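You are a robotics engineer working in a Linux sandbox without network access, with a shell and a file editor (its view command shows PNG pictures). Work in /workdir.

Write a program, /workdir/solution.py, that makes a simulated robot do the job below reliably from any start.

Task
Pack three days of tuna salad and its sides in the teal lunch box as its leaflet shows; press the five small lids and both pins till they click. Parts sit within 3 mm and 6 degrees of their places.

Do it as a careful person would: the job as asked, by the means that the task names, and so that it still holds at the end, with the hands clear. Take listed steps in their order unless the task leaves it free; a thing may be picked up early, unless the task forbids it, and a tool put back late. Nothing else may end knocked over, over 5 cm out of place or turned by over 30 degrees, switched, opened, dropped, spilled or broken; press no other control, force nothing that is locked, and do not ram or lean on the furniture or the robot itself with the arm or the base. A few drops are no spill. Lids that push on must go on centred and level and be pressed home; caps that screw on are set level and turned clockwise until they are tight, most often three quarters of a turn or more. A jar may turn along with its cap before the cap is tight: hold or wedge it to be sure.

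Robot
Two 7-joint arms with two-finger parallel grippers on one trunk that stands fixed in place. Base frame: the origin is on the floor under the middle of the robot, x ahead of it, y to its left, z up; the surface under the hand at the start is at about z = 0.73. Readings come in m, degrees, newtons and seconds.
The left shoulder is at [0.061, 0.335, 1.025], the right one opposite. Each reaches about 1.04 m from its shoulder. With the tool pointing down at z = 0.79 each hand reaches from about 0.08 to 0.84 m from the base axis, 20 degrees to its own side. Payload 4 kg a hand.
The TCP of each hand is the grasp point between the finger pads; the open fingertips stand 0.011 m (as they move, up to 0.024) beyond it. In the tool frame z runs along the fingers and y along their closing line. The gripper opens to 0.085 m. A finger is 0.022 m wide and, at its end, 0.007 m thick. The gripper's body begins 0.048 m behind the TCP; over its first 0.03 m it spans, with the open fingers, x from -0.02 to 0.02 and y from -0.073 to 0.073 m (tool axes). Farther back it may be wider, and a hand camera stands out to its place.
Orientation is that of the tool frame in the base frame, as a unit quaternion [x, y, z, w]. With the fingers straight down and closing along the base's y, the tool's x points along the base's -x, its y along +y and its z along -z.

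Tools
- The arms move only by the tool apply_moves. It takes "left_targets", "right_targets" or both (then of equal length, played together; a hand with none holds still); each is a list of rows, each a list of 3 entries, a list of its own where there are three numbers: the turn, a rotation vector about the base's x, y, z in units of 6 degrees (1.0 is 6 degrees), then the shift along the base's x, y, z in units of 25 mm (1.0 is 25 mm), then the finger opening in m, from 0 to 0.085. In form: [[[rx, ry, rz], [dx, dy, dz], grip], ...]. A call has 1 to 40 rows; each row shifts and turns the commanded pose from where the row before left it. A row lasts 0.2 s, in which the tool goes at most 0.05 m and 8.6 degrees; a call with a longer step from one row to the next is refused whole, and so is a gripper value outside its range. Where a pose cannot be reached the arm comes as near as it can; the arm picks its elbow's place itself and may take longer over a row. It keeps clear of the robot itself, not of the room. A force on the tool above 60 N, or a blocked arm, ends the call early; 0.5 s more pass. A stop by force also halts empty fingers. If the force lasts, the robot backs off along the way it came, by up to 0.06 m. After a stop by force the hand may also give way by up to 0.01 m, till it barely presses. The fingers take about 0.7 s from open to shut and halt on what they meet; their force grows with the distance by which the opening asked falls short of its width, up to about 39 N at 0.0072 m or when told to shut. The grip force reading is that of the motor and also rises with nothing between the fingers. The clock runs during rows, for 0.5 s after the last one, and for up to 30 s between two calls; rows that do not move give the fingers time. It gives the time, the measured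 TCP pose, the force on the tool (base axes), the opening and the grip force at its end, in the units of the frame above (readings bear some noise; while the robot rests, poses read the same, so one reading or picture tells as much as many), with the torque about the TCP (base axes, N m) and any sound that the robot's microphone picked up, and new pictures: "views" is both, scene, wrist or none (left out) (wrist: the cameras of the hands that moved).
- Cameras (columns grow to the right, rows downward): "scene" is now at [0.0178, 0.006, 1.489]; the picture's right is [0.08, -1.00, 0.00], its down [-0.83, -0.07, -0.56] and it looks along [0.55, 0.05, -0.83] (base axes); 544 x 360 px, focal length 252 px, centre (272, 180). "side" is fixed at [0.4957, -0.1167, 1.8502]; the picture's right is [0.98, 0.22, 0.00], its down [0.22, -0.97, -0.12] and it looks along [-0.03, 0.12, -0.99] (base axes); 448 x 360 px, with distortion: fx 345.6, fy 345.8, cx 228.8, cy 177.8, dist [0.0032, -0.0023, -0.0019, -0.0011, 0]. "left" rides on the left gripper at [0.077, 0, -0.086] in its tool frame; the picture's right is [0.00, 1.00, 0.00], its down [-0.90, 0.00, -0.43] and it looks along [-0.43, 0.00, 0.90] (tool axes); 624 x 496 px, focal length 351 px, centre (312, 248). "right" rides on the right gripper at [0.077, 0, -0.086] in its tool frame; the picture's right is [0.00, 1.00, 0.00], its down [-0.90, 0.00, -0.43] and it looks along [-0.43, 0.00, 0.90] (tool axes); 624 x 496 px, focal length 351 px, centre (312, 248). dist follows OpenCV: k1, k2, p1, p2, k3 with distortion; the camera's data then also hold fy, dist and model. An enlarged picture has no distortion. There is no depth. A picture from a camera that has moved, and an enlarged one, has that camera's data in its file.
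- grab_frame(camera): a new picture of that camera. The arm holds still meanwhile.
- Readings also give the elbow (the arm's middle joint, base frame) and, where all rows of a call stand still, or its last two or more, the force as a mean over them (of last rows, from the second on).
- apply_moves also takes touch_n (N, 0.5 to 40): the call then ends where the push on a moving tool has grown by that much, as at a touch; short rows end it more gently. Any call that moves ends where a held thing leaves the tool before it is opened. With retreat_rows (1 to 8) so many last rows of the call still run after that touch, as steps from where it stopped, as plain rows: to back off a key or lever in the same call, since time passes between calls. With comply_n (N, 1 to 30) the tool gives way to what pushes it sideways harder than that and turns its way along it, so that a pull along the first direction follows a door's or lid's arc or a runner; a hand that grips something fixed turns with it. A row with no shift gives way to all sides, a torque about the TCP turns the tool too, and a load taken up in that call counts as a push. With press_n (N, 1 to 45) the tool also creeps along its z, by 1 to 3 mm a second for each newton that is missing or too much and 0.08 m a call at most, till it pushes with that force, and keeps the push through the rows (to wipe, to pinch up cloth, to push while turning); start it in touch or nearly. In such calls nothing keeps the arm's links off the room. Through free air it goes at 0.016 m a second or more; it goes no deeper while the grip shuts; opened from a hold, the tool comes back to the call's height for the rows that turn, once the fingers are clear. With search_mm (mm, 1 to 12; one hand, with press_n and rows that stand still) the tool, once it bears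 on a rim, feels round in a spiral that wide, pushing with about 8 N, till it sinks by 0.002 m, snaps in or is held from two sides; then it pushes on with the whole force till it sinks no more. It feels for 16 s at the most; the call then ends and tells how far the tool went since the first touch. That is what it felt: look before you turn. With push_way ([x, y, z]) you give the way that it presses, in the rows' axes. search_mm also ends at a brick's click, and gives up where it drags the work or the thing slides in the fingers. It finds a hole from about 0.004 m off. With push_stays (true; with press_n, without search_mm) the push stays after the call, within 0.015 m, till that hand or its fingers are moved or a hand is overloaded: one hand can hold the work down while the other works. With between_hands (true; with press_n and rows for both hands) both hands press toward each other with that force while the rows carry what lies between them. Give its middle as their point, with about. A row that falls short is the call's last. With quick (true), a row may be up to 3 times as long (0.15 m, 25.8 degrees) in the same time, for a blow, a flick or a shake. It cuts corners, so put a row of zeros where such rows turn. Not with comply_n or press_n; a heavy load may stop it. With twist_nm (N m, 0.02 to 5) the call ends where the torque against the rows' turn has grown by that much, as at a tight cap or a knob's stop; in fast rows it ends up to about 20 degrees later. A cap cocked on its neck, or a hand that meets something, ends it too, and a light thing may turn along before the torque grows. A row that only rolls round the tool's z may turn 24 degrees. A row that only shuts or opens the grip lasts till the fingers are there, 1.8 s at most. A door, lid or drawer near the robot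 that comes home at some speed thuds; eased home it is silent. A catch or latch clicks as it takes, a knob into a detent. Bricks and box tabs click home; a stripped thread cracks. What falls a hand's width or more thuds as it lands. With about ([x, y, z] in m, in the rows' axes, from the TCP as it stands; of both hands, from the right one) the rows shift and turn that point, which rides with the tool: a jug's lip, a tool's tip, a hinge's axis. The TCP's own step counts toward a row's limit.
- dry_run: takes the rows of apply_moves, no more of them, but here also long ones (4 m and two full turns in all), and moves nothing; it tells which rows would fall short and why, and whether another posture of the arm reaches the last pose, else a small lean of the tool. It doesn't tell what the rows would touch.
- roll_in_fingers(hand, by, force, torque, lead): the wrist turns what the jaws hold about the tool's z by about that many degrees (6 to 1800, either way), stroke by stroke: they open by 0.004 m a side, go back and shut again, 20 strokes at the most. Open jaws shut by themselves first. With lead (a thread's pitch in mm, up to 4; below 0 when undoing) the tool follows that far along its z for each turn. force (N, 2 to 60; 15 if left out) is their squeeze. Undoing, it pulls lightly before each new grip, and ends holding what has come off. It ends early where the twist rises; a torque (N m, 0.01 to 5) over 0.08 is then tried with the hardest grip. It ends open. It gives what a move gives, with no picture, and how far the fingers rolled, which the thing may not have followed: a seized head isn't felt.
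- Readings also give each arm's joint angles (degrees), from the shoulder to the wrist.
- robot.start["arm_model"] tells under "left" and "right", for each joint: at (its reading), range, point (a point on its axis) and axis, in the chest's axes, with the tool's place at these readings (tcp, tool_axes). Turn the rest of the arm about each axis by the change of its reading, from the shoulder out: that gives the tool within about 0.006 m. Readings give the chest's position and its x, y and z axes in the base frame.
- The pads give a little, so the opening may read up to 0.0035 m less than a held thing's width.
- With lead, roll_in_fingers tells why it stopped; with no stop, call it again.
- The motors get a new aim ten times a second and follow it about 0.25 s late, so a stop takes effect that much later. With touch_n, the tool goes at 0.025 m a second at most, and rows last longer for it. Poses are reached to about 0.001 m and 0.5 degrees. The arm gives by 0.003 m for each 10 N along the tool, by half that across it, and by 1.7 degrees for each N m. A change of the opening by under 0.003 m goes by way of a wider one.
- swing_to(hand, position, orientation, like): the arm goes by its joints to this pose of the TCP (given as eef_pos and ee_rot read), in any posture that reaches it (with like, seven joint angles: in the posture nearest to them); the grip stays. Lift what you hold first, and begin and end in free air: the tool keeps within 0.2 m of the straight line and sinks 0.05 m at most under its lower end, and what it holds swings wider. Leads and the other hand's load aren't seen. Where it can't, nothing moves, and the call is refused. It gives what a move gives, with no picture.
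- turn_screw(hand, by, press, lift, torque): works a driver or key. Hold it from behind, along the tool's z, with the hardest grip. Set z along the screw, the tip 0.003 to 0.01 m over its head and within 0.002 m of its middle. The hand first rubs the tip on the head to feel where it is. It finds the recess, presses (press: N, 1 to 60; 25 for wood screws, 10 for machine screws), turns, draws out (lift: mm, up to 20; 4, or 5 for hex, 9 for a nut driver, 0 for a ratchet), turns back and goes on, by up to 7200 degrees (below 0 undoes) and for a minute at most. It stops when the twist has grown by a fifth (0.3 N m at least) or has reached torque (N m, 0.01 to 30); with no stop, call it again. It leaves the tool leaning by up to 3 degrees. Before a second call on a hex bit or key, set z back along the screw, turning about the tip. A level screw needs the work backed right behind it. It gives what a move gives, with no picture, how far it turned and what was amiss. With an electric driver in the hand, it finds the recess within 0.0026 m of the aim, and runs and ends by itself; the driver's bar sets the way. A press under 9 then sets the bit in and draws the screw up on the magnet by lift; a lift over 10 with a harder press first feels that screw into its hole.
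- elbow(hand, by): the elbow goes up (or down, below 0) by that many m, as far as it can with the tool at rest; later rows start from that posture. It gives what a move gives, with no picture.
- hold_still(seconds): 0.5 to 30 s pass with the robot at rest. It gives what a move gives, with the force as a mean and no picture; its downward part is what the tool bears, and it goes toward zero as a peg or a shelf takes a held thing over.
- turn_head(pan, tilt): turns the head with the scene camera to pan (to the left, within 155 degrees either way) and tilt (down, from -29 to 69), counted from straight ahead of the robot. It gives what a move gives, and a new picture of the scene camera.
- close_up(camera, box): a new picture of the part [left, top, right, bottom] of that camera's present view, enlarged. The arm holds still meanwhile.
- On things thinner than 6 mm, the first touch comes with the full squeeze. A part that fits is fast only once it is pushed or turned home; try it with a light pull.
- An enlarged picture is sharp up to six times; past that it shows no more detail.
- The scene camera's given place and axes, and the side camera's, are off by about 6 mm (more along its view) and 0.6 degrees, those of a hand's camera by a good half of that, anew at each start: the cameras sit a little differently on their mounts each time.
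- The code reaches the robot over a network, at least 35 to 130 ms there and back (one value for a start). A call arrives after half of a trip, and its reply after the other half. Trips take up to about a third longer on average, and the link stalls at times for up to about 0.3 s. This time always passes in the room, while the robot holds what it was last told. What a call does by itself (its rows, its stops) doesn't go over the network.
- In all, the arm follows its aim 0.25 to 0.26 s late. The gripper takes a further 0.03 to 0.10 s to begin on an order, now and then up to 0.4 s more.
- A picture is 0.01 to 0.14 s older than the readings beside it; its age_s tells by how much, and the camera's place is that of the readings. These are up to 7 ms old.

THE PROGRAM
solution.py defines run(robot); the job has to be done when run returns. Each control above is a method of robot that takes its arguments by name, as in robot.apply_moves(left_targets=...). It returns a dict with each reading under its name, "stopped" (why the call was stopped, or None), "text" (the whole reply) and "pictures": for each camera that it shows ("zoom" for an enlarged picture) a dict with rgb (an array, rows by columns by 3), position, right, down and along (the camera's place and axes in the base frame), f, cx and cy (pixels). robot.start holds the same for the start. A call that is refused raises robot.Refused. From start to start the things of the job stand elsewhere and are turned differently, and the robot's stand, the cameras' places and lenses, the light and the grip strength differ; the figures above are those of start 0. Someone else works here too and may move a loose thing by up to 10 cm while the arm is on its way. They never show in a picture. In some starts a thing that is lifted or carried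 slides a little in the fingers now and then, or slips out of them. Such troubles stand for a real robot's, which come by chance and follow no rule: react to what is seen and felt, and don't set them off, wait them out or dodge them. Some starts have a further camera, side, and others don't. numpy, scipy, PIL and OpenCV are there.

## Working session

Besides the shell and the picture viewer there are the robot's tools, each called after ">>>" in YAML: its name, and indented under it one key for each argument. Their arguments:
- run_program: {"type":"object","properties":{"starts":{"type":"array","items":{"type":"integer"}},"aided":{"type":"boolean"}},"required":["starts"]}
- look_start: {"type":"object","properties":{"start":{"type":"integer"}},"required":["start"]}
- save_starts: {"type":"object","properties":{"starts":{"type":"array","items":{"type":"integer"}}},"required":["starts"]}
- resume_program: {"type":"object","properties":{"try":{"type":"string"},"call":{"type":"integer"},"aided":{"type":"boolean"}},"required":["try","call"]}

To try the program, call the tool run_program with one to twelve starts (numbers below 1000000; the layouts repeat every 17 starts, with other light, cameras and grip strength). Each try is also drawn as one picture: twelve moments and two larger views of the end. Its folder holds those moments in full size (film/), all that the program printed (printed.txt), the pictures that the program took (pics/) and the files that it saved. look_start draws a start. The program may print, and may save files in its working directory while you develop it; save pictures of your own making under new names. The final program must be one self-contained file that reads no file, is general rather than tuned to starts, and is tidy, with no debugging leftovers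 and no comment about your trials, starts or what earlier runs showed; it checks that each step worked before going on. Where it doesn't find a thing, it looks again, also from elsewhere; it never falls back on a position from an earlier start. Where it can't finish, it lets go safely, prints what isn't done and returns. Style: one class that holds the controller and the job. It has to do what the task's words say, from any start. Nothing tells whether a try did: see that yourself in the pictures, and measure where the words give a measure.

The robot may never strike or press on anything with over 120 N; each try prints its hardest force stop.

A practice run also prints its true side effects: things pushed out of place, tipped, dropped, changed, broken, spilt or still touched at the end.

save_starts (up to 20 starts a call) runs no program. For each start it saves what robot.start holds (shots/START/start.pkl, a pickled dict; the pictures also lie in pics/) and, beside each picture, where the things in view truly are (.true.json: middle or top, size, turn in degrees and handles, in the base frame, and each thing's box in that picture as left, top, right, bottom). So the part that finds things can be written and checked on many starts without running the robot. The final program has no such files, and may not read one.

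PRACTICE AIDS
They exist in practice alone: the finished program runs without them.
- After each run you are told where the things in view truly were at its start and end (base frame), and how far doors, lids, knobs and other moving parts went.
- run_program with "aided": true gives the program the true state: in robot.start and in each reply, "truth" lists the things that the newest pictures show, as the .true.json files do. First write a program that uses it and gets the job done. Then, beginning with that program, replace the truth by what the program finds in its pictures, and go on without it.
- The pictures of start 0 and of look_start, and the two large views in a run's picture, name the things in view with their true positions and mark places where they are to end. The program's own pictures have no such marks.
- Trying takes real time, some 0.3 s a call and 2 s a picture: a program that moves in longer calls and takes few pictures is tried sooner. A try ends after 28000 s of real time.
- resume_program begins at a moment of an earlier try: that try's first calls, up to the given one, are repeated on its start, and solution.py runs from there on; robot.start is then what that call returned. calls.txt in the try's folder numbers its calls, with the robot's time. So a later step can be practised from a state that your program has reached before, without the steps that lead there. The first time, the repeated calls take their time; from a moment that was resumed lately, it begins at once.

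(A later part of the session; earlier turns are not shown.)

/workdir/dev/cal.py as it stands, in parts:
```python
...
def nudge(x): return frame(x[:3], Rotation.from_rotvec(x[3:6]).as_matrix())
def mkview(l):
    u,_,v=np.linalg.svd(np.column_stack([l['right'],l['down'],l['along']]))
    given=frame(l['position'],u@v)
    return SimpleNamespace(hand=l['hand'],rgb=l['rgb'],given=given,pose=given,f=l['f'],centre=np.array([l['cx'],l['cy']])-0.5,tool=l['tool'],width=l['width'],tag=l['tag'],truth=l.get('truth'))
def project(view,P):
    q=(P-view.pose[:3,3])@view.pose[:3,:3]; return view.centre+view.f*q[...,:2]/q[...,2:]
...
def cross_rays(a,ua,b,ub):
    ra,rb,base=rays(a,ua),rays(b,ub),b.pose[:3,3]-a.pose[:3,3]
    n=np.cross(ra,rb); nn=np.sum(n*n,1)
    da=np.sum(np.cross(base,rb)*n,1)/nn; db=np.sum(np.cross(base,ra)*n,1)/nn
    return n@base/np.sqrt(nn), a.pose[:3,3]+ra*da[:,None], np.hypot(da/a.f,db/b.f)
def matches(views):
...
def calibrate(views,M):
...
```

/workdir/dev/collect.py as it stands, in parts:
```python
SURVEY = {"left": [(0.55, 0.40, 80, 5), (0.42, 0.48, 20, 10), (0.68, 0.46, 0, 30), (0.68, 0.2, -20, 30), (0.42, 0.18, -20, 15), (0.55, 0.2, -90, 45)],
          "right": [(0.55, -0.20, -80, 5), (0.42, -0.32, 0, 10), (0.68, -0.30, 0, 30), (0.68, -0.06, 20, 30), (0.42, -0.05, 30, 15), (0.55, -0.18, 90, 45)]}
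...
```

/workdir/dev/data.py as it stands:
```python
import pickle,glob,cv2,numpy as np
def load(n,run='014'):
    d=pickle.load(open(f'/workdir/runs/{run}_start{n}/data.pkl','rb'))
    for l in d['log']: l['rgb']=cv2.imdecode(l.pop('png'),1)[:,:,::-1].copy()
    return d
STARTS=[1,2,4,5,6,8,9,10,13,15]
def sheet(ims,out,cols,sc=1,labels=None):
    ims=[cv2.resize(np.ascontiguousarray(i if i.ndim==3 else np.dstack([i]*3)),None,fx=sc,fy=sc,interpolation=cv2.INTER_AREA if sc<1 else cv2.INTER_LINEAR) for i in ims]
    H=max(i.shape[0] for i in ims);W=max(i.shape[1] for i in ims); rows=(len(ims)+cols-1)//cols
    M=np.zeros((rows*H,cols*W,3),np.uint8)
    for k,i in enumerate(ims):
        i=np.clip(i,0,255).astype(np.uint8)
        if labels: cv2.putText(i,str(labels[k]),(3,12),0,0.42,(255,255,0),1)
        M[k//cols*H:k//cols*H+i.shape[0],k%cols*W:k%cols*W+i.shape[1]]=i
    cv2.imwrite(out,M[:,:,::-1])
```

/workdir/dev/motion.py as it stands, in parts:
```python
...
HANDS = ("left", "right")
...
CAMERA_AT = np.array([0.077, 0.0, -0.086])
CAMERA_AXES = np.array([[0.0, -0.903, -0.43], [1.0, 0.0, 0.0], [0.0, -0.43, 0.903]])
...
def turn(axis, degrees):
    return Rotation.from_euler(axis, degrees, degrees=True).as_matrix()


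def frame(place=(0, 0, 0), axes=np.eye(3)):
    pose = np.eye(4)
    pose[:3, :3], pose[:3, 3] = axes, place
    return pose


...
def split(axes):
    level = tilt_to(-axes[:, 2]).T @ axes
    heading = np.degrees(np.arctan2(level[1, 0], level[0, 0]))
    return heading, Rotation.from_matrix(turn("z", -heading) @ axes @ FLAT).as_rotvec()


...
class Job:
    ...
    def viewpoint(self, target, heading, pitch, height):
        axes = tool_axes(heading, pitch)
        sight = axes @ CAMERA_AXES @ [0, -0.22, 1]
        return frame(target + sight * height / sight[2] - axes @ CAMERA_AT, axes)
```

View /tmp/a.png

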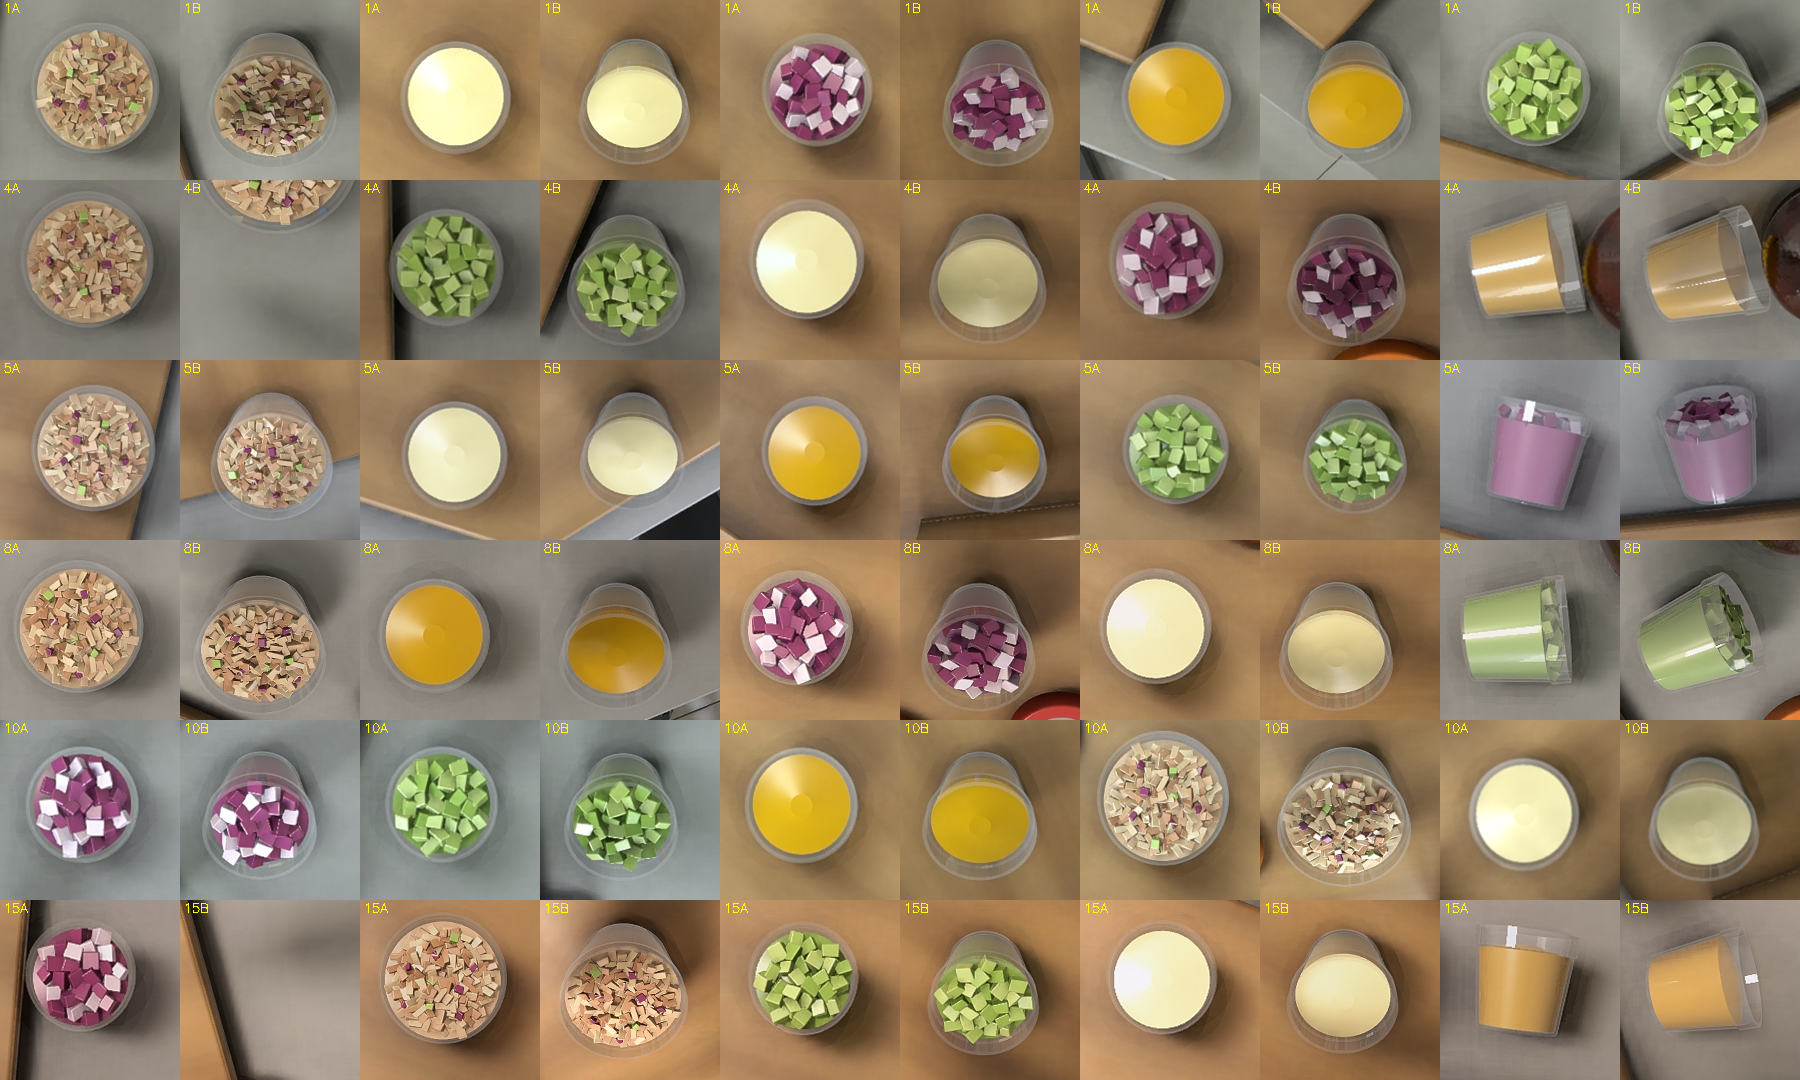

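```bash
cd /workdir; cat > dev/fit.py <<'E'
import sys,time; sys.path.insert(0,'/workdir/dev')
from cal import *
MM=0.001
def outline(z, half_x, half_y=None, round_by=None, at=(0, 0)):
    """Points of a level rounded rectangle, or of a circle; all measures in mm."""
    if half_y is None: half_y = round_by = half_x
    angle = np.radians(np.arange(3.75, 360, 7.5))
    ring = np.column_stack([np.cos(angle), np.sin(angle)])
    flat = np.sign(ring) * (np.array([half_x, half_y]) - round_by) + ring * round_by + at
    return np.column_stack([flat, np.full(len(flat), z)]) * MM
def carry(pose, P): return P @ pose[:3,:3].T + pose[:3,3]
def block(xs, ys, zs): return np.array([[x,y,z] for x in xs for y in ys for z in zs])*MM
def trace(view, points):
    """Evenly spaced points on the silhouette of a convex part, in runs of four, with outward picture normals."""
    depth = (points - view.pose[:3,3]) @ view.pose[:3,2]
    if depth.min() < 0.02: return None
    hull = cv2.convexHull(project(view, points).astype(np.float32), returnPoints=False)[:,0]
    loop = points[np.r_[hull, hull[0]]]
    along = np.r_[0, np.cumsum(np.linalg.norm(np.diff(loop,axis=0),axis=1))]
    count = 4*max(int(along[-1]/0.004), 10)
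    at = (np.arange(count)+0.5)*along[-1]/count
    side = np.searchsorted(along, at)-1
    P = np.column_stack([np.interp(at, along, c) for c in loop.T])
    way = np.diff(project(view, loop),axis=0)[side]
    normal = way[:,::-1]*[1,-1]/(np.linalg.norm(way,axis=1,keepdims=True)+1e-9)
    return P, normal
def profiles(view, parts, pose, step):
    out=[]
    for k,(points, channel) in enumerate(parts):
        t = trace(view, carry(pose, points))
        if t is None: continue
        P, normal = t
        uv = project(view, P); depth = (P - view.pose[:3,3]) @ view.pose[:3,2]
        pitch = max(0.6, step*view.f/depth.mean())
        grid = (uv[:,None] + normal[:,None]*(np.arange(-16.5,17)*pitch)[:,None]).astype(np.float32)
        colour = cv2.remap(view.image, grid[...,0], grid[...,1], cv2.INTER_LINEAR, borderMode=cv2.BORDER_REPLICATE).reshape(-1,4,34,3).mean(1)
        seen = cv2.remap(view.clear, grid[:,16:18,0], grid[:,16:18,1], cv2.INTER_NEAREST).reshape(-1,8).all(1)
        drop = (colour[:,:-3]+colour[:,1:-2]-colour[:,2:-1]-colour[:,3:])/2
        edge = np.linalg.norm(drop,axis=2)/1.73 if channel is None else np.maximum(drop@np.array(channel,np.float32),0)
        slope = np.column_stack([normal*view.f, -np.sum(normal*(uv-view.centre),1)])/depth[:,None] @ view.pose[:3,:3].T
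        lever = np.hstack([slope, np.cross(P-pose[:3,3], slope)]).reshape(-1,4,6).mean(1)/pitch
        out.append((edge[seen], lever[seen], np.full(seen.sum(),k), P.reshape(-1,4,3).mean(1)[seen]))
    return out
def fit(views, parts, pose, spread, axes=np.eye(3), steps=(0.8,0.4,0.25,0.25), debug=None):
    spread = np.r_[np.array(spread[:3])*MM, np.radians(spread[3:])]
    basis = np.kron(np.eye(2), axes)*spread
    rng = np.random.default_rng(0); total = np.zeros(6)
    for level, step in enumerate(steps):
        per = [(i,p) for i,v in enumerate(views) for p in profiles(v, parts, pose, step*MM)]
        if sum(len(p[0]) for i,p in per) < 8: return pose, 0.0, None
        edge = np.vstack([p[0] for i,p in per]); lever = np.vstack([p[1] for i,p in per]) @ basis
        rows = np.arange(len(edge))
        mid = edge[:,1:-1]; peak = (mid>edge[:,:-2])&(mid>=edge[:,2:])
        place = np.arange(-14,15) + np.where(peak,(edge[:,2:]-edge[:,:-2])/(2*np.maximum(2*mid-edge[:,2:]-edge[:,:-2],1e-6)),0)
        strength = np.where(peak, mid**2/(mid**2+G0**2), 0).astype(np.float32)
        x = np.zeros(6)
        if step > 0.3:
            table = cv2.GaussianBlur(strength,(0,1),1.2); table=np.pad(table,((0,0),(1,1)))
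            reach = np.minimum(1, 4/np.sqrt(np.mean(lever**2,0)+1e-9))
            for shrink in (1,0.4):
                tries = x + rng.normal(size=(1000,6))*reach*shrink; tries[0]=x
                hit = table[rows, np.clip(np.rint(tries.astype(np.float32)@lever.T.astype(np.float32)).astype(np.int32)+15,0,30)].mean(1)
                x = tries[np.argmax(hit - 0.002*np.sum((tries+total)**2,1))]
        for width in (2.5,2.0,1.5,1.5):
            miss = place - (lever@x)[:,None]
            weight = strength*np.exp(-0.5*(miss/width)**2)
            best = weight.argmax(1); miss, weight = miss[rows,best], weight[rows,best]
            info = lever.T@(lever*weight[:,None])/4
            x = x + np.linalg.solve(info+np.eye(6), lever.T@(weight*miss)/4 - total - x)
        total += x; d = basis@x
        pose = frame(pose[:3,3]+d[:3], Rotation.from_rotvec(d[3:]).as_matrix()@pose[:3,:3])
    if debug is not None:
        debug.update(view=np.concatenate([np.full(len(p[0]),i) for i,p in per]),part=np.concatenate([p[2] for i,p in per]),P=np.vstack([p[3] for i,p in per]),weight=weight,
                     mm=miss/np.linalg.norm(np.vstack([p[1] for i,p in per])[:,:3],axis=1)*1000)
    return pose, float(weight.mean()), info
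G0=4.0
def prep(v, mask=True):
    v.image=v.rgb.astype(np.float32); v.clear=np.ones(v.rgb.shape[:2],np.uint8)
def draw(v,parts,pose,im=None,sc=1,col=(255,255,0),box=None):
    if im is None: im=cv2.resize(v.rgb,None,fx=sc,fy=sc,interpolation=cv2.INTER_CUBIC)
    for points,_ in parts:
        t=trace(v,carry(pose,points))
        if t is None: continue
        for u in (project(v,t[0])[::2]+0.5)*sc-0.5:
            x,y=int(round(u[0])),int(round(u[1]))
            if 0<=x<im.shape[1] and 0<=y<im.shape[0]: im[y,x]=col
    return im
E
cat > dev/t1.py <<'E'
from fit import *
cal=pickle.load(open('/workdir/dev/cal.pkl','rb'))
def pads(w,a=1.3,b=7.5,x=11.0,z0=-27.0,z1=10.5):
    o=[]
    for s in(-1,1):
        o.append((block([x],[s*(w/2+a),s*(w/2+b)],[z0,z1]),(0.33,0.33,0.33)))
    return o
ims=[]
for n in STARTS:
    d=load(n); V=[mkview(l) for l in d['log'][:12]]
    for k,hand in enumerate(HANDS):
        W=[v for v in V if v.hand==hand]
        mounts=np.array([np.linalg.inv(v.tool)@v.given for v in W]); m=mounts.mean(0)
        v=W[0]; v.image=np.mean([w.rgb for w in W],0).astype(np.float32); v.clear=np.ones(v.rgb.shape[:2],np.uint8); v.rgb=v.image.astype(np.uint8)
        u,_,vt=np.linalg.svd(m[:3,:3]); m[:3,:3]=u@vt
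        v.pose=m@nudge(cal[n][1][6*k:6*k+6])
        dbg={}
        T,sc,info=fit([v],pads(v.width*1000),np.eye(4),[2,2,2,1,1,1],debug=dbg)
        print(n,hand,(m[:3,3]*1000).round(2),(mounts[:,:3,3].std(0)*1000).round(2),m[:3,2].round(4),'T',(T[:3,3]*1000).round(1),Rotation.from_matrix(T[:3,:3]).as_rotvec(degrees=True).round(1),round(sc,2))
        if n in(4,15): ims.append(draw(v,pads(v.width*1000),T,sc=3)[280*3:496*3,30*3:600*3])
sheet(ims,'/tmp/a.png',1,0.8)
E
cd dev; python3 t1.py
```

```text
1 left [ 77.16   0.14 -86.27] [0.33 0.42 0.23] [-4.295e-01  2.000e-04  9.031e-01] T [-0.4  0.8 -0.8] [-0.1  0.3  0.9] 0.62
1 right [ 7.737e+01 -8.000e-02 -8.592e+01] [0.44 0.44 0.11] [-4.293e-01  5.000e-04  9.031e-01] T [ 0.6 -0.2  1.2] [-0.2 -0.  -0.1] 0.49
2 left [ 76.88  -0.25 -86.52] [0.2  0.22 0.12] [-0.4302 -0.001   0.9027] T [-0.4 -0.8  0.5] [-0.3 -0.2 -0.5] 0.6
2 right [ 7.612e+01 -7.000e-02 -8.621e+01] [0.33 0.55 0.28] [-4.302e-01 -7.000e-04  9.027e-01] T [-1.1  0.6  0.5] [0.3 0.3 0.5] 0.63
4 left [ 7.653e+01 -3.000e-02 -8.645e+01] [0.31 0.31 0.2 ] [-4.303e-01  9.000e-04  9.027e-01] T [-0.8  0.1 -0.3] [-0.5 -0.4  0.6] 0.54
4 right [ 76.75   0.87 -86.23] [0.73 0.48 0.2 ] [-4.301e-01  8.000e-04  9.028e-01] T [-0.7  1.2  1. ] [ 0.6 -0.2  0.1] 0.56
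5 left [ 76.69   0.22 -86.53] [0.29 0.36 0.13] [-4.301e-01 -6.000e-04  9.028e-01] T [-0.4  1.1 -0.8] [-0.1  0.1  1.1] 0.62
5 right [ 76.02   0.7  -84.33] [0.53 0.32 0.24] [-4.309e-01  1.000e-04  9.024e-01] T [-0.2  0.4  0.3] [-0.2  0.  -0.1] 0.52
6 left [ 77.3   -0.24 -86.28] [0.29 0.37 0.13] [-4.306e-01  9.000e-04  9.025e-01] T [-0.9  0.4  0.7] [ 0.5 -0.2  0.8] 0.65
6 right [ 76.24   0.37 -86.39] [0.52 0.54 0.3 ] [-4.306e-01  6.000e-04  9.025e-01] T [-1.4  1.5  1.2] [0.4 0.1 0.5] 0.64
8 left [ 77.39  -0.12 -86.16] [0.3  0.58 0.13] [-0.43   -0.0011  0.9028] T [-0.6  0.3  1.3] [ 0.6 -0.9  0.7] 0.63
8 right [ 76.8   -0.85 -85.95] [0.65 0.55 0.38] [-4.292e-01 -2.000e-04  9.032e-01] T [-0.  -0.1  0.9] [0.3 0.1 0.4] 0.61
9 left [ 76.92   0.47 -86.4 ] [0.61 0.24 0.35] [-4.300e-01  9.000e-04  9.028e-01] T [-0.7  1.4  1. ] [ 0.1 -0.6  1.3] 0.69
9 right [ 77.69   0.09 -85.68] [0.59 0.79 0.22] [-0.4304  0.0013  0.9026] T [1.1 0.4 1.2] [-0.1 -0.2 -0. ] 0.53
10 left [ 77.11  -0.29 -86.44] [0.37 0.17 0.29] [-4.307e-01  3.000e-04  9.025e-01] T [-0.4 -0.3  1.4] [0.2 0.1 0.3] 0.54
10 right [ 76.38  -0.31 -86.32] [0.41 0.53 0.27] [-4.306e-01  3.000e-04  9.026e-01] T [-1.5  0.3  1. ] [ 0.3 -0.4  0.7] 0.62
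13 left [ 77.15  -0.59 -86.56] [0.31 0.31 0.2 ] [-4.305e-01  5.000e-04  9.026e-01] T [-0.6  0.6 -0.2] [-0.2  0.1  1.3] 0.72
13 right [ 76.17  -0.72 -86.3 ] [0.63 0.82 0.52] [-4.302e-01  6.000e-04  9.027e-01] T [-1.1  0.1 -0. ] [ 0.3 -0.2  0.6] 0.61
15 left [ 76.62   0.25 -86.41] [0.26 0.37 0.25] [-0.4299 -0.      0.9029] T [-0.4  0.5 -0.3] [-0.2 -0.4  0.7] 0.55
15 right [ 77.07   0.68 -86.15] [0.48 0.53 0.3 ] [-4.297e-01  4.000e-04  9.030e-01] T [-0.6  1.4  1.3] [ 0.3 -0.5  0.5] 0.6
```

View /tmp/a.png

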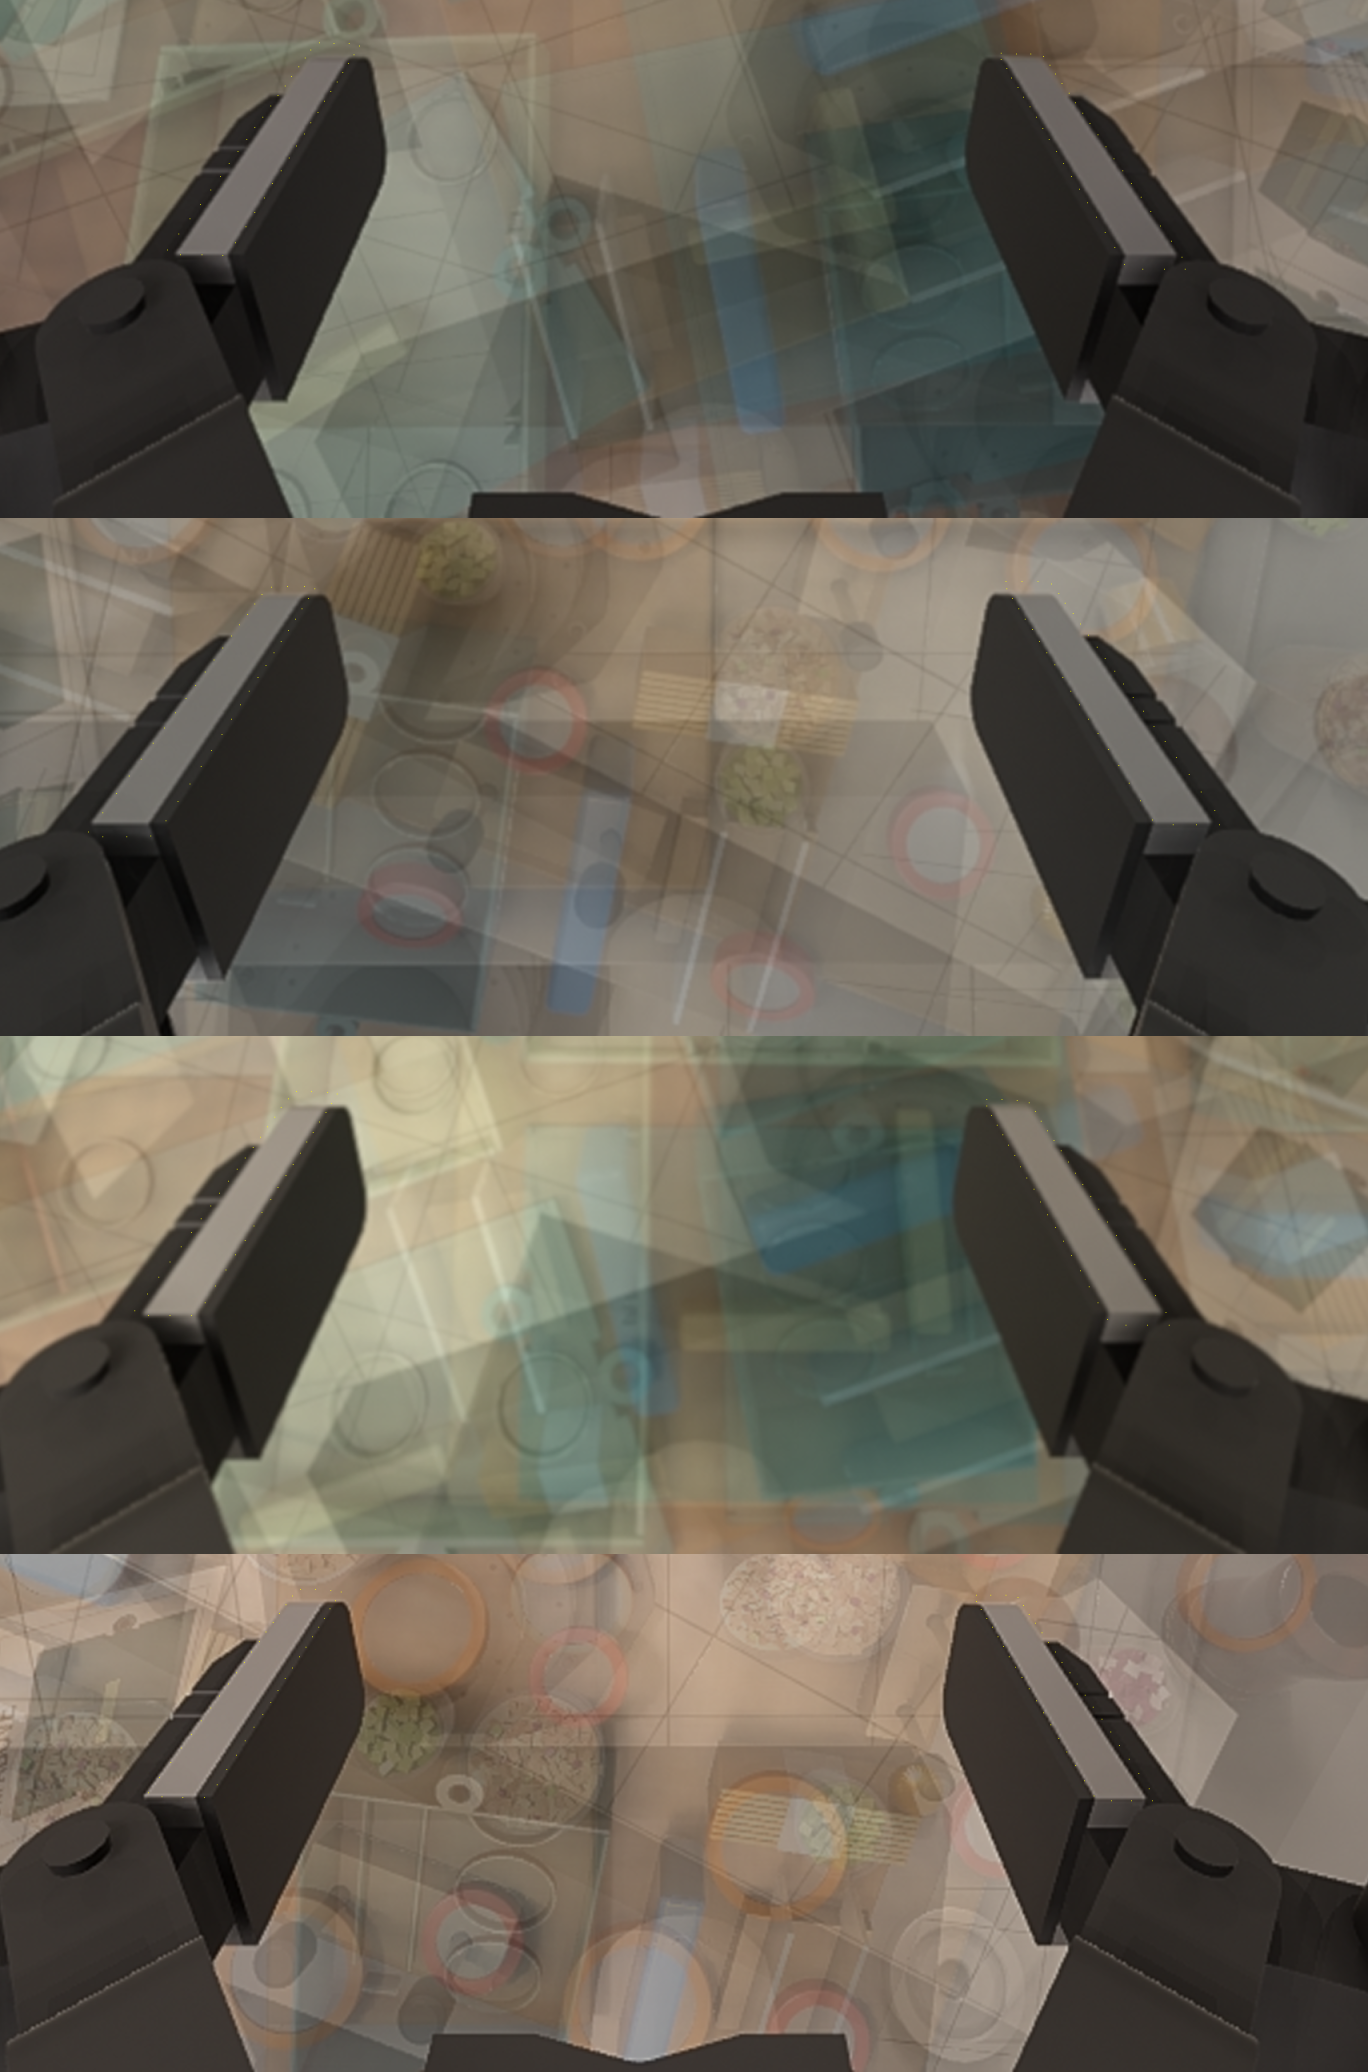

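```bash
cd /workdir/dev; python3 - <<'E'
from fit import *
src=open('collect.py').read().split('class C')[0]; exec(src)
np.set_printoptions(suppress=True,linewidth=150)
for n in (1,5,13):
    d=load(n); V=[mkview(l) for l in d['log'][:12]]
    for v,(x,y,h,p),l in zip(V,SURVEY['left']+SURVEY['right'],d['log']):
        g=Job.viewpoint(None,np.array([x,y,0.742]),h,p,0.36)
        tcp=v.given[:3,3]-v.given[:3,:3]@CAMERA_AXES.T@CAMERA_AT
        print(n,v.hand,'goal-read',((g[:3,3]-v.tool[:3,3])*1000).round(1),'cam-read',((tcp-v.tool[:3,3])*1000).round(1),'rot',Rotation.from_matrix(v.given[:3,:3]@CAMERA_AXES.T@v.tool[:3,:3].T).as_rotvec(degrees=True).round(2),l['age_s'])
E
```

```text
1 left goal-read [-0.9 -0.1  1.7] cam-read [ 0.  -0.5  0.6] rot [-0.02 -0.1  -0.03] 0.03
1 left goal-read [ 1.1  0.  -1.4] cam-read [ 0.3 -0.7  0.2] rot [-0.07  0.    0.  ] 0.016
1 left goal-read [0.6 0.  1.5] cam-read [ 0.2 -0.6 -0. ] rot [ 0.04 -0.13  0.05] 0.028
1 left goal-read [-0.9  1.5  1.8] cam-read [ 0.2 -0.2  0.3] rot [ 0.03 -0.03  0.01] 0.017
1 left goal-read [-2.1 -1.6 -3.2] cam-read [ 0.5 -0.2  0.5] rot [-0.04 -0.04  0.04] 0.022
1 left goal-read [2.8 0.8 2.1] cam-read [ 0.6 -0.3  0.2] rot [ 0.   -0.01  0.02] 0.046
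1 right goal-read [ 1.6 -0.5 -0.1] cam-read [0.3 0.6 0.1] rot [0.02 0.02 0.05] 0.031
1 right goal-read [ 0.4 -1.1 -0.4] cam-read [1.  0.5 0. ] rot [-0.01 -0.06 -0.05] 0.044
1 right goal-read [ 0.3 -0.2 -2.8] cam-read [0.4 0.  0.1] rot [ 0.   -0.07 -0.02] 0.026
1 right goal-read [-0.7  0.2  0.4] cam-read [ 0.5  0.5 -0. ] rot [ 0.02 -0.05 -0.05] 0.041
1 right goal-read [ 1.7  1.3 -1.4] cam-read [0.7 0.5 0.1] rot [-0.02 -0.09 -0.09] 0.02
1 right goal-read [-3.2  1.1  3.1] cam-read [1.1 0.5 0.1] rot [-0.   -0.1   0.01] 0.031
5 left goal-read [-0.8 -0.1 -0.9] cam-read [-0.5 -0.6  0.4] rot [-0.07  0.03  0.05] 0.049
5 left goal-read [-0.5  1.5 -0.4] cam-read [-0.8 -0.3  0.3] rot [0.04 0.01 0.07] 0.025
5 left goal-read [0.8 0.3 0.5] cam-read [-0.7 -0.5  0.6] rot [0.04 0.08 0.06] 0.034
5 left goal-read [-2.7 -1.1  0.6] cam-read [-0.6  0.   0.3] rot [-0.02 -0.05  0.07] 0.021
5 left goal-read [ 3.5 -1.4 -1.2] cam-read [-0.4 -0.1  0.4] rot [ 0.02 -0.01  0.  ] 0.031
5 left goal-read [-1.3 -1.   1.1] cam-read [-0.5  0.1  0.4] rot [-0.03 -0.11  0.07] 0.034
5 right goal-read [-0.7  2.8  1.6] cam-read [-0.2 -0.1 -1.9] rot [ 0.09 -0.05  0.09] 0.045
5 right goal-read [ 0.1 -1.   1.5] cam-read [-0.8 -0.9 -2. ] rot [-0.09  0.05  0.11] 0.036
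5 right goal-read [ 0.5 -0.1 -0.6] cam-read [-0.2 -0.9 -1.9] rot [0.06 0.08 0.04] 0.032
5 right goal-read [-1.5  0.3 -2. ] cam-read [ 0.3 -1.1 -1.8] rot [-0.03  0.04  0.02] 0.033
5 right goal-read [0.1 1.5 0.1] cam-read [-0.1 -1.2 -1.9] rot [-0.05  0.    0.02] 0.033
5 right goal-read [ 1.2 -3.3  1.7] cam-read [ 0.3 -0.5 -2.2] rot [-0.06  0.04 -0.  ] 0.025
13 left goal-read [-0.4  1.2 -0.8] cam-read [-0.2  0.3  0.7] rot [-0.03  0.02 -0.02] 0.125
13 left goal-read [-0.9 -0.1  1.9] cam-read [0.  0.6 0.7] rot [-0.06  0.07 -0.03] 0.123
13 left goal-read [ 1.1 -3.2 -1.2] cam-read [-0.1  0.5  0.5] rot [-0.08  0.06 -0.04] 0.113
13 left goal-read [-0.3  2.5 -0.3] cam-read [0.1 1.  0.3] rot [-0.06  0.11  0.01] 0.125
13 left goal-read [-1.4 -0.3 -1.2] cam-read [0.3 0.9 0.7] rot [ 0.03  0.05 -0.18] 0.128
13 left goal-read [3.  0.6 2. ] cam-read [0.2 0.8 0.3] rot [-0.11  0.02 -0.08] 0.12
13 right goal-read [-1.2 -1.7 -0.5] cam-read [-1.2  0.9  0.1] rot [-0.03  0.05 -0.13] 0.123
13 right goal-read [-1.   0.8 -0.3] cam-read [-1.5  1.  -0. ] rot [-0.11  0.01  0.  ] 0.122
13 right goal-read [1.4 0.  0.9] cam-read [-1.6  0.7  0.1] rot [-0.09 -0.   -0.12] 0.112
13 right goal-read [-1.5 -0.9  0.3] cam-read [-1.6  0.5  0.2] rot [ 0.03  0.03 -0.13] 0.115
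13 right goal-read [ 0.3  0.2 -1.9] cam-read [-1.1  0.9  0.2] rot [-0.01  0.03 -0.01] 0.114
13 right goal-read [-1.8  1.7  1.8] cam-read [-1.3  0.6 -0.3] rot [-0.06  0.03 -0.12] 0.126
```

```bash
cd /workdir/dev; python3 - <<'E'
from fit import *
np.set_printoptions(suppress=True,linewidth=170)
for n in STARTS:
    d=load(n); V=[mkview(l) for l in d['log']]
    for hand in HANDS:
        W=[v for v in V if v.hand==hand and v.f<352 or v.hand==hand]
        e=np.array([v.given[:3,3]-v.given[:3,:3]@CAMERA_AXES.T@CAMERA_AT-v.tool[:3,3] for v in W])*1000
        r=np.array([Rotation.from_matrix(v.given[:3,:3]@CAMERA_AXES.T@v.tool[:3,:3].T).as_rotvec(degrees=True) for v in W])
        print(n,hand[0],'first',e[:6].mean(0).round(1),'mid',e[6:14].mean(0).round(1),'last',e[-6:].mean(0).round(1),'sd',e.std(0).round(2),'rot',r.mean(0).round(2),r.std(0).round(2))
E
```

```text
1 l first [ 0.3 -0.4  0.3] mid [ 0.1 -0.4  0.4] last [ 0.2 -0.3  0.4] sd [0.2  0.22 0.16] rot [-0.01 -0.05  0.01] [0.05 0.04 0.04]
1 r first [0.6 0.4 0.1] mid [0.6 0.4 0. ] last [ 0.5  0.6 -0.1] sd [0.23 0.2  0.13] rot [ 0.   -0.05 -0.  ] [0.04 0.04 0.04]
2 l first [-0.2  0.6  0.4] mid [-0.1  0.6  0.3] last [-0.3  0.7  0.5] sd [0.17 0.2  0.18] rot [ 0.03  0.02 -0.04] [0.05 0.05 0.05]
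2 r first [-1.1  0.1 -0.1] mid [-1.2  0.1  0.1] last [-1.3  0.1  0. ] sd [0.18 0.22 0.17] rot [ 0.02  0.01 -0.05] [0.04 0.05 0.04]
4 l first [-0.7 -0.1  0.3] mid [-0.8 -0.1  0.5] last [-0.7 -0.1  0.4] sd [0.19 0.18 0.18] rot [-0.05 -0.02  0.03] [0.06 0.06 0.05]
4 r first [-0.1 -1.4 -0.1] mid [-0.1 -1.3 -0.1] last [-0.2 -1.3 -0. ] sd [0.21 0.16 0.17] rot [-0.09 -0.03  0.02] [0.05 0.05 0.04]
5 l first [-0.6 -0.2  0.4] mid [-0.7 -0.2  0.4] last [-0.7 -0.1  0.4] sd [0.23 0.21 0.14] rot [-0.01 -0.    0.05] [0.04 0.04 0.04]
5 r first [-0.1 -0.8 -2. ] mid [-0.3 -1.2 -1.8] last [-0.2 -1.1 -1.9] sd [0.37 0.47 0.2 ] rot [-0.03  0.02  0.05] [0.04 0.04 0.05]
6 l first [-0.1  0.3  0.4] mid [-0.1  0.4  0.2] last [-0.1  0.2  0.2] sd [0.15 0.31 0.13] rot [-0.08  0.03 -0.06] [0.06 0.03 0.05]
6 r first [-1.  -0.8  0. ] mid [-1.1 -0.8  0. ] last [-1.  -0.8  0. ] sd [0.19 0.2  0.17] rot [-0.07  0.03 -0.05] [0.04 0.05 0.06]
8 l first [0.8 0.2 0.2] mid [0.6 0.2 0.4] last [0.9 0.3 0.5] sd [0.25 0.23 0.18] rot [ 0.05 -0.08  0.02] [0.06 0.04 0.04]
8 r first [-0.2  1.2 -0. ] mid [-0.2  1.3 -0.1] last [-0.2  1.1 -0.1] sd [0.14 0.2  0.15] rot [ 0.01 -0.08  0.03] [0.04 0.05 0.04]
9 l first [-0.2 -0.8  0.5] mid [-0.2 -0.9  0.5] last [-0.2 -0.6  0.5] sd [0.2  0.19 0.18] rot [-0.05  0.05 -0.06] [0.05 0.04 0.04]
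9 r first [ 1.2 -0.1 -0.1] mid [ 1.  -0.1  0.1] last [ 1.1 -0.2  0.1] sd [0.18 0.19 0.19] rot [-0.08  0.04 -0.07] [0.04 0.04 0.04]
10 l first [-0.   0.4  0.4] mid [0.1 0.4 0.4] last [0.  0.5 0.4] sd [0.19 0.22 0.17] rot [-0.02  0.03  0.07] [0.04 0.04 0.05]
10 r first [-1.   0.2  0.1] mid [-1.   0.1  0.1] last [-1.1  0.3  0.1] sd [0.15 0.17 0.12] rot [-0.06  0.04  0.07] [0.05 0.05 0.05]
13 l first [0.  0.7 0.5] mid [0.2 0.5 0.5] last [0.3 0.8 0.5] sd [0.18 0.25 0.12] rot [-0.02  0.06 -0.08] [0.05 0.04 0.05]
13 r first [-1.4  0.8  0.1] mid [-1.4  0.7  0.1] last [-1.5  0.7  0.1] sd [0.23 0.28 0.15] rot [-0.05  0.05 -0.08] [0.05 0.05 0.05]
15 l first [-0.6 -0.3  0.3] mid [-0.6 -0.4  0.4] last [-0.6 -0.3  0.3] sd [0.18 0.2  0.2 ] rot [-0.03 -0.04  0.01] [0.04 0.05 0.05]
15 r first [ 0.5 -0.9  0. ] mid [ 0.4 -0.9  0. ] last [ 0.5 -1.  -0. ] sd [0.15 0.18 0.13] rot [-0.02 -0.05  0.01] [0.04 0.06 0.04]
```

```bash
cd /workdir/dev; cat > t2.py <<'E'
from fit import *
np.set_printoptions(suppress=True,linewidth=170)
out={}
for n in STARTS:
    d=load(n); V=[mkview(l) for l in d['log']]; M=matches(V)
    def setx(x):
        for v in V:
            v.pose=v.given@nudge(x[:12].reshape(2,6)[HANDS.index(v.hand)])
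            if v.hand=='right': v.pose[:3,3]+=x[12:15]
    def res(x):
        setx(x); return np.concatenate([g/s for g,X,s in (cross_rays(*m) for m in M)]+[x[:12]*np.tile([100]*3+[50]*3,2),x[12:]*100])
    x=np.zeros(15)
    for fs in (1.5,0.3): r=least_squares(res,x,loss='cauchy',f_scale=fs,x_scale=1e-3); x=r.x
    e={h:np.mean([v.given[:3,3]-v.given[:3,:3]@CAMERA_AXES.T@CAMERA_AT-v.tool[:3,3] for v in V if v.hand==h],0)*1000 for h in HANDS}
    print(n,'off',(x[12:]*1000).round(1),'expected if camera wrong',(e['left']-e['right']).round(1),'cross',sum(len(m[1]) for m in M if m[0].hand!=m[2].hand),np.median(abs(r.fun)).round(2))
E
python3 t2.py
```

```text
1 off [-0.4 -1.5 -1.4] expected if camera wrong [-0.4 -0.8  0.4] cross 120 0.38
2 off [ 0.8  4.3 -0.9] expected if camera wrong [1.  0.5 0.4] cross 49 0.39
4 off [-0.5  1.8  1.5] expected if camera wrong [-0.6  1.2  0.4] cross 228 0.39
5 off [-0.7  0.6  0. ] expected if camera wrong [-0.4  0.9  2.3] cross 171 0.41
6 off [0.3 1.2 0.8] expected if camera wrong [0.9 1.2 0.2] cross 115 0.31
8 off [ 0.7 -1.2 -0.5] expected if camera wrong [ 0.9 -1.   0.5] cross 110 0.39
9 off [-1.7 -1.   0. ] expected if camera wrong [-1.3 -0.6  0.5] cross 141 0.35
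10 off [1.3 0.2 1. ] expected if camera wrong [1.1 0.2 0.3] cross 123 0.45
13 off [1.8 0.2 1.2] expected if camera wrong [ 1.6 -0.1  0.4] cross 69 0.37
15 off [-0.7 -0.  -1.5] expected if camera wrong [-1.   0.6  0.3] cross 51 0.39
```

```bash
cd /workdir
cd dev; cat >> cal.py <<'E'
MOUNT=frame(CAMERA_AT,turn('y',-25.47)@np.array([[0,-1.,0],[1,0,0],[0,0,1]]))
def views_of(n,run='014'):
    d=load(n,run); V=[mkview(l) for l in d['log']]
    for hand in HANDS:
        W=[v for v in V if v.hand==hand]; E=[]
        for v in W:
            r=v.tool@MOUNT; E.append(np.r_[r[:3,3]-v.given[:3,3],Rotation.from_matrix(r[:3,:3]@v.given[:3,:3].T).as_rotvec()])
        for k,v in enumerate(W):
            e=np.mean(E[max(0,k-7):max(k+1,6)],0)
            v.given=frame(v.given[:3,3]+e[:3],Rotation.from_rotvec(e[3:]).as_matrix()@v.given[:3,:3]); v.pose=v.given; v.tool=v.given@np.linalg.inv(MOUNT)
    return V,d['truth']
E
python3 - <<'E'
from cal import *
print(MOUNT.round(4))
out={}
for n in STARTS:
    V,_=views_of(n); x,r=calibrate(V[:12],matches(V[:12]))
    for v in V: v.pose=v.given
    x2,r2=calibrate(V,matches(V)); out[n]=(x,x2); P=np.array([0,0.035,0.13])
    e=[(nudge(x[k:k+6])[:3]@np.r_[P,1]-nudge(x2[k:k+6])[:3]@np.r_[P,1])*1000 for k in(0,6)]
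    print(n,'res %.2f %.2f'%(np.median(abs(r.fun)),np.median(abs(r2.fun))),'diff',np.round(e,1).tolist())
pickle.dump(out,open('/workdir/dev/cal.pkl','wb'))
E
cat > t1.py <<'E'
from fit import *
np.set_printoptions(suppress=True,linewidth=170)
cal=pickle.load(open('/workdir/dev/cal.pkl','rb'))
def pads(w,a=1.3,b=7.5,x=11.0,z0=-27.0,z1=10.5,r=2.5,c=0):
    o=[]
    for s in(-1,1):
        o.append((block([x],[s*(w/2+a),s*(w/2+b)],[z0,z1-r*0.6]),(0.33,0.33,0.33)))
        o.append((np.vstack([block([-x,x],[s*(w/2+c),s*(w/2+a)],[z0,z1-r]),block([r*.3-x,x-r*.3],[s*(w/2+c),s*(w/2+a)],[z1-r*.3]),block([r-x,x-r],[s*(w/2+c),s*(w/2+a)],[z1])]),(-0.33,-0.33,-0.33)))
    return o
H=[]
for n in STARTS:
    V,_=views_of(n)
    for k,hand in enumerate(HANDS):
        W=[v for v in V[:12] if v.hand==hand]
        v=W[0]; v.image=np.mean([w.rgb for w in W],0).astype(np.float32); v.clear=np.ones(v.rgb.shape[:2],np.uint8); v.rgb=v.image.astype(np.uint8)
        v.pose=MOUNT@nudge(cal[n][1][6*k:6*k+6]); H.append(v)
pickle.dump(H,open('/tmp/H.pkl','wb'))
from scipy.optimize import minimize
def cost(p,show=False):
    s=[];T_=[]
    for v in H:
        T,sc,info=fit([v],pads(v.width*1000,*p),np.eye(4),[1,1,1,.2,.2,.2],steps=(0.31,0.15,0.15)); s.append(sc); T_.append(np.r_[T[:3,3]*1000,Rotation.from_matrix(T[:3,:3]).as_rotvec(degrees=True)])
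    if show: print(np.round(p,2),np.mean(s).round(3),np.mean(T_,0).round(2),np.std(T_,0).round(2))
    return -np.mean(s)
p=np.array([1.3,7.2,11,-26.5,10.5,2.5,0]); c=cost(p,True)
for st in (0.4,0.2,0.1):
    for rep in range(2):
        for i in (0,1,3,4,5,2):
            for sg in (1,-1):
                q=p.copy(); q[i]+=sg*st; cq=cost(q)
                if cq<c: p,c=q,cq; break
    cost(p,True)
v=H[5]; T,sc,info=fit([v],pads(v.width*1000,*p),np.eye(4),[1,1,1,.2,.2,.2],steps=(0.31,0.15,0.15))
sheet([draw(v,pads(v.width*1000,*p),T,sc=3)[280*3:496*3,30*3:600*3]],'/tmp/a.png',1,1)
E
time python3 t1.py
```

```text
[[ 0.     -0.9028 -0.43    0.077 ]
 [ 1.      0.      0.      0.    ]
 [ 0.     -0.43    0.9028 -0.086 ]
 [ 0.      0.      0.      1.    ]]
1 res 0.23 0.37 diff [[-0.4, 0.0, -0.1], [0.3, -1.1, 0.9]]
2 res 0.22 0.39 diff [[0.2, -0.4, -0.1], [0.7, 0.0, 1.6]]
4 res 0.22 0.38 diff [[-0.1, -0.3, -1.6], [0.5, 0.3, -1.2]]
5 res 0.23 0.47 diff [[0.6, -0.5, -1.6], [0.2, -0.3, -1.0]]
6 res 0.14 0.31 diff [[0.2, -0.1, -0.2], [0.7, -0.2, 0.3]]
8 res 0.20 0.42 diff [[0.2, -0.6, 0.5], [-0.5, 0.5, -0.2]]
9 res 0.18 0.36 diff [[-0.3, 0.1, -0.9], [0.2, 0.4, -0.4]]
10 res 0.26 0.44 diff [[0.7, -0.0, 1.9], [0.2, -0.1, 0.2]]
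13 res 0.18 0.37 diff [[0.0, 0.5, 1.6], [0.3, 0.5, 0.8]]
15 res 0.23 0.40 diff [[-0.3, 0.3, -0.8], [0.4, -0.2, -0.9]]
[  1.3   7.2  11.  -26.5  10.5   2.5   0. ] 0.735 [ 0.54 -0.07 -0.06 -0.01 -0.01  0.02] [0.32 0.16 0.47 0.02 0.01 0.02]
[  1.7   6.8  10.6 -26.1  10.5   3.3   0. ] 0.874 [ 0.4  -0.08  0.05 -0.01  0.01  0.01] [0.31 0.16 0.46 0.02 0.01 0.02]
[  1.7   6.8  10.8 -26.3  10.5   3.5   0. ] 0.911 [ 0.25 -0.08  0.21 -0.01  0.01  0.01] [0.31 0.16 0.46 0.02 0.01 0.02]
[  1.7   6.9  10.8 -26.5  10.5   3.7   0. ] 0.917 [ 0.22 -0.08  0.39 -0.01  0.    0.01] [0.31 0.16 0.46 0.02 0.01 0.02]
real	0m28.786s
user	0m51.332s
sys	0m0.316s
```

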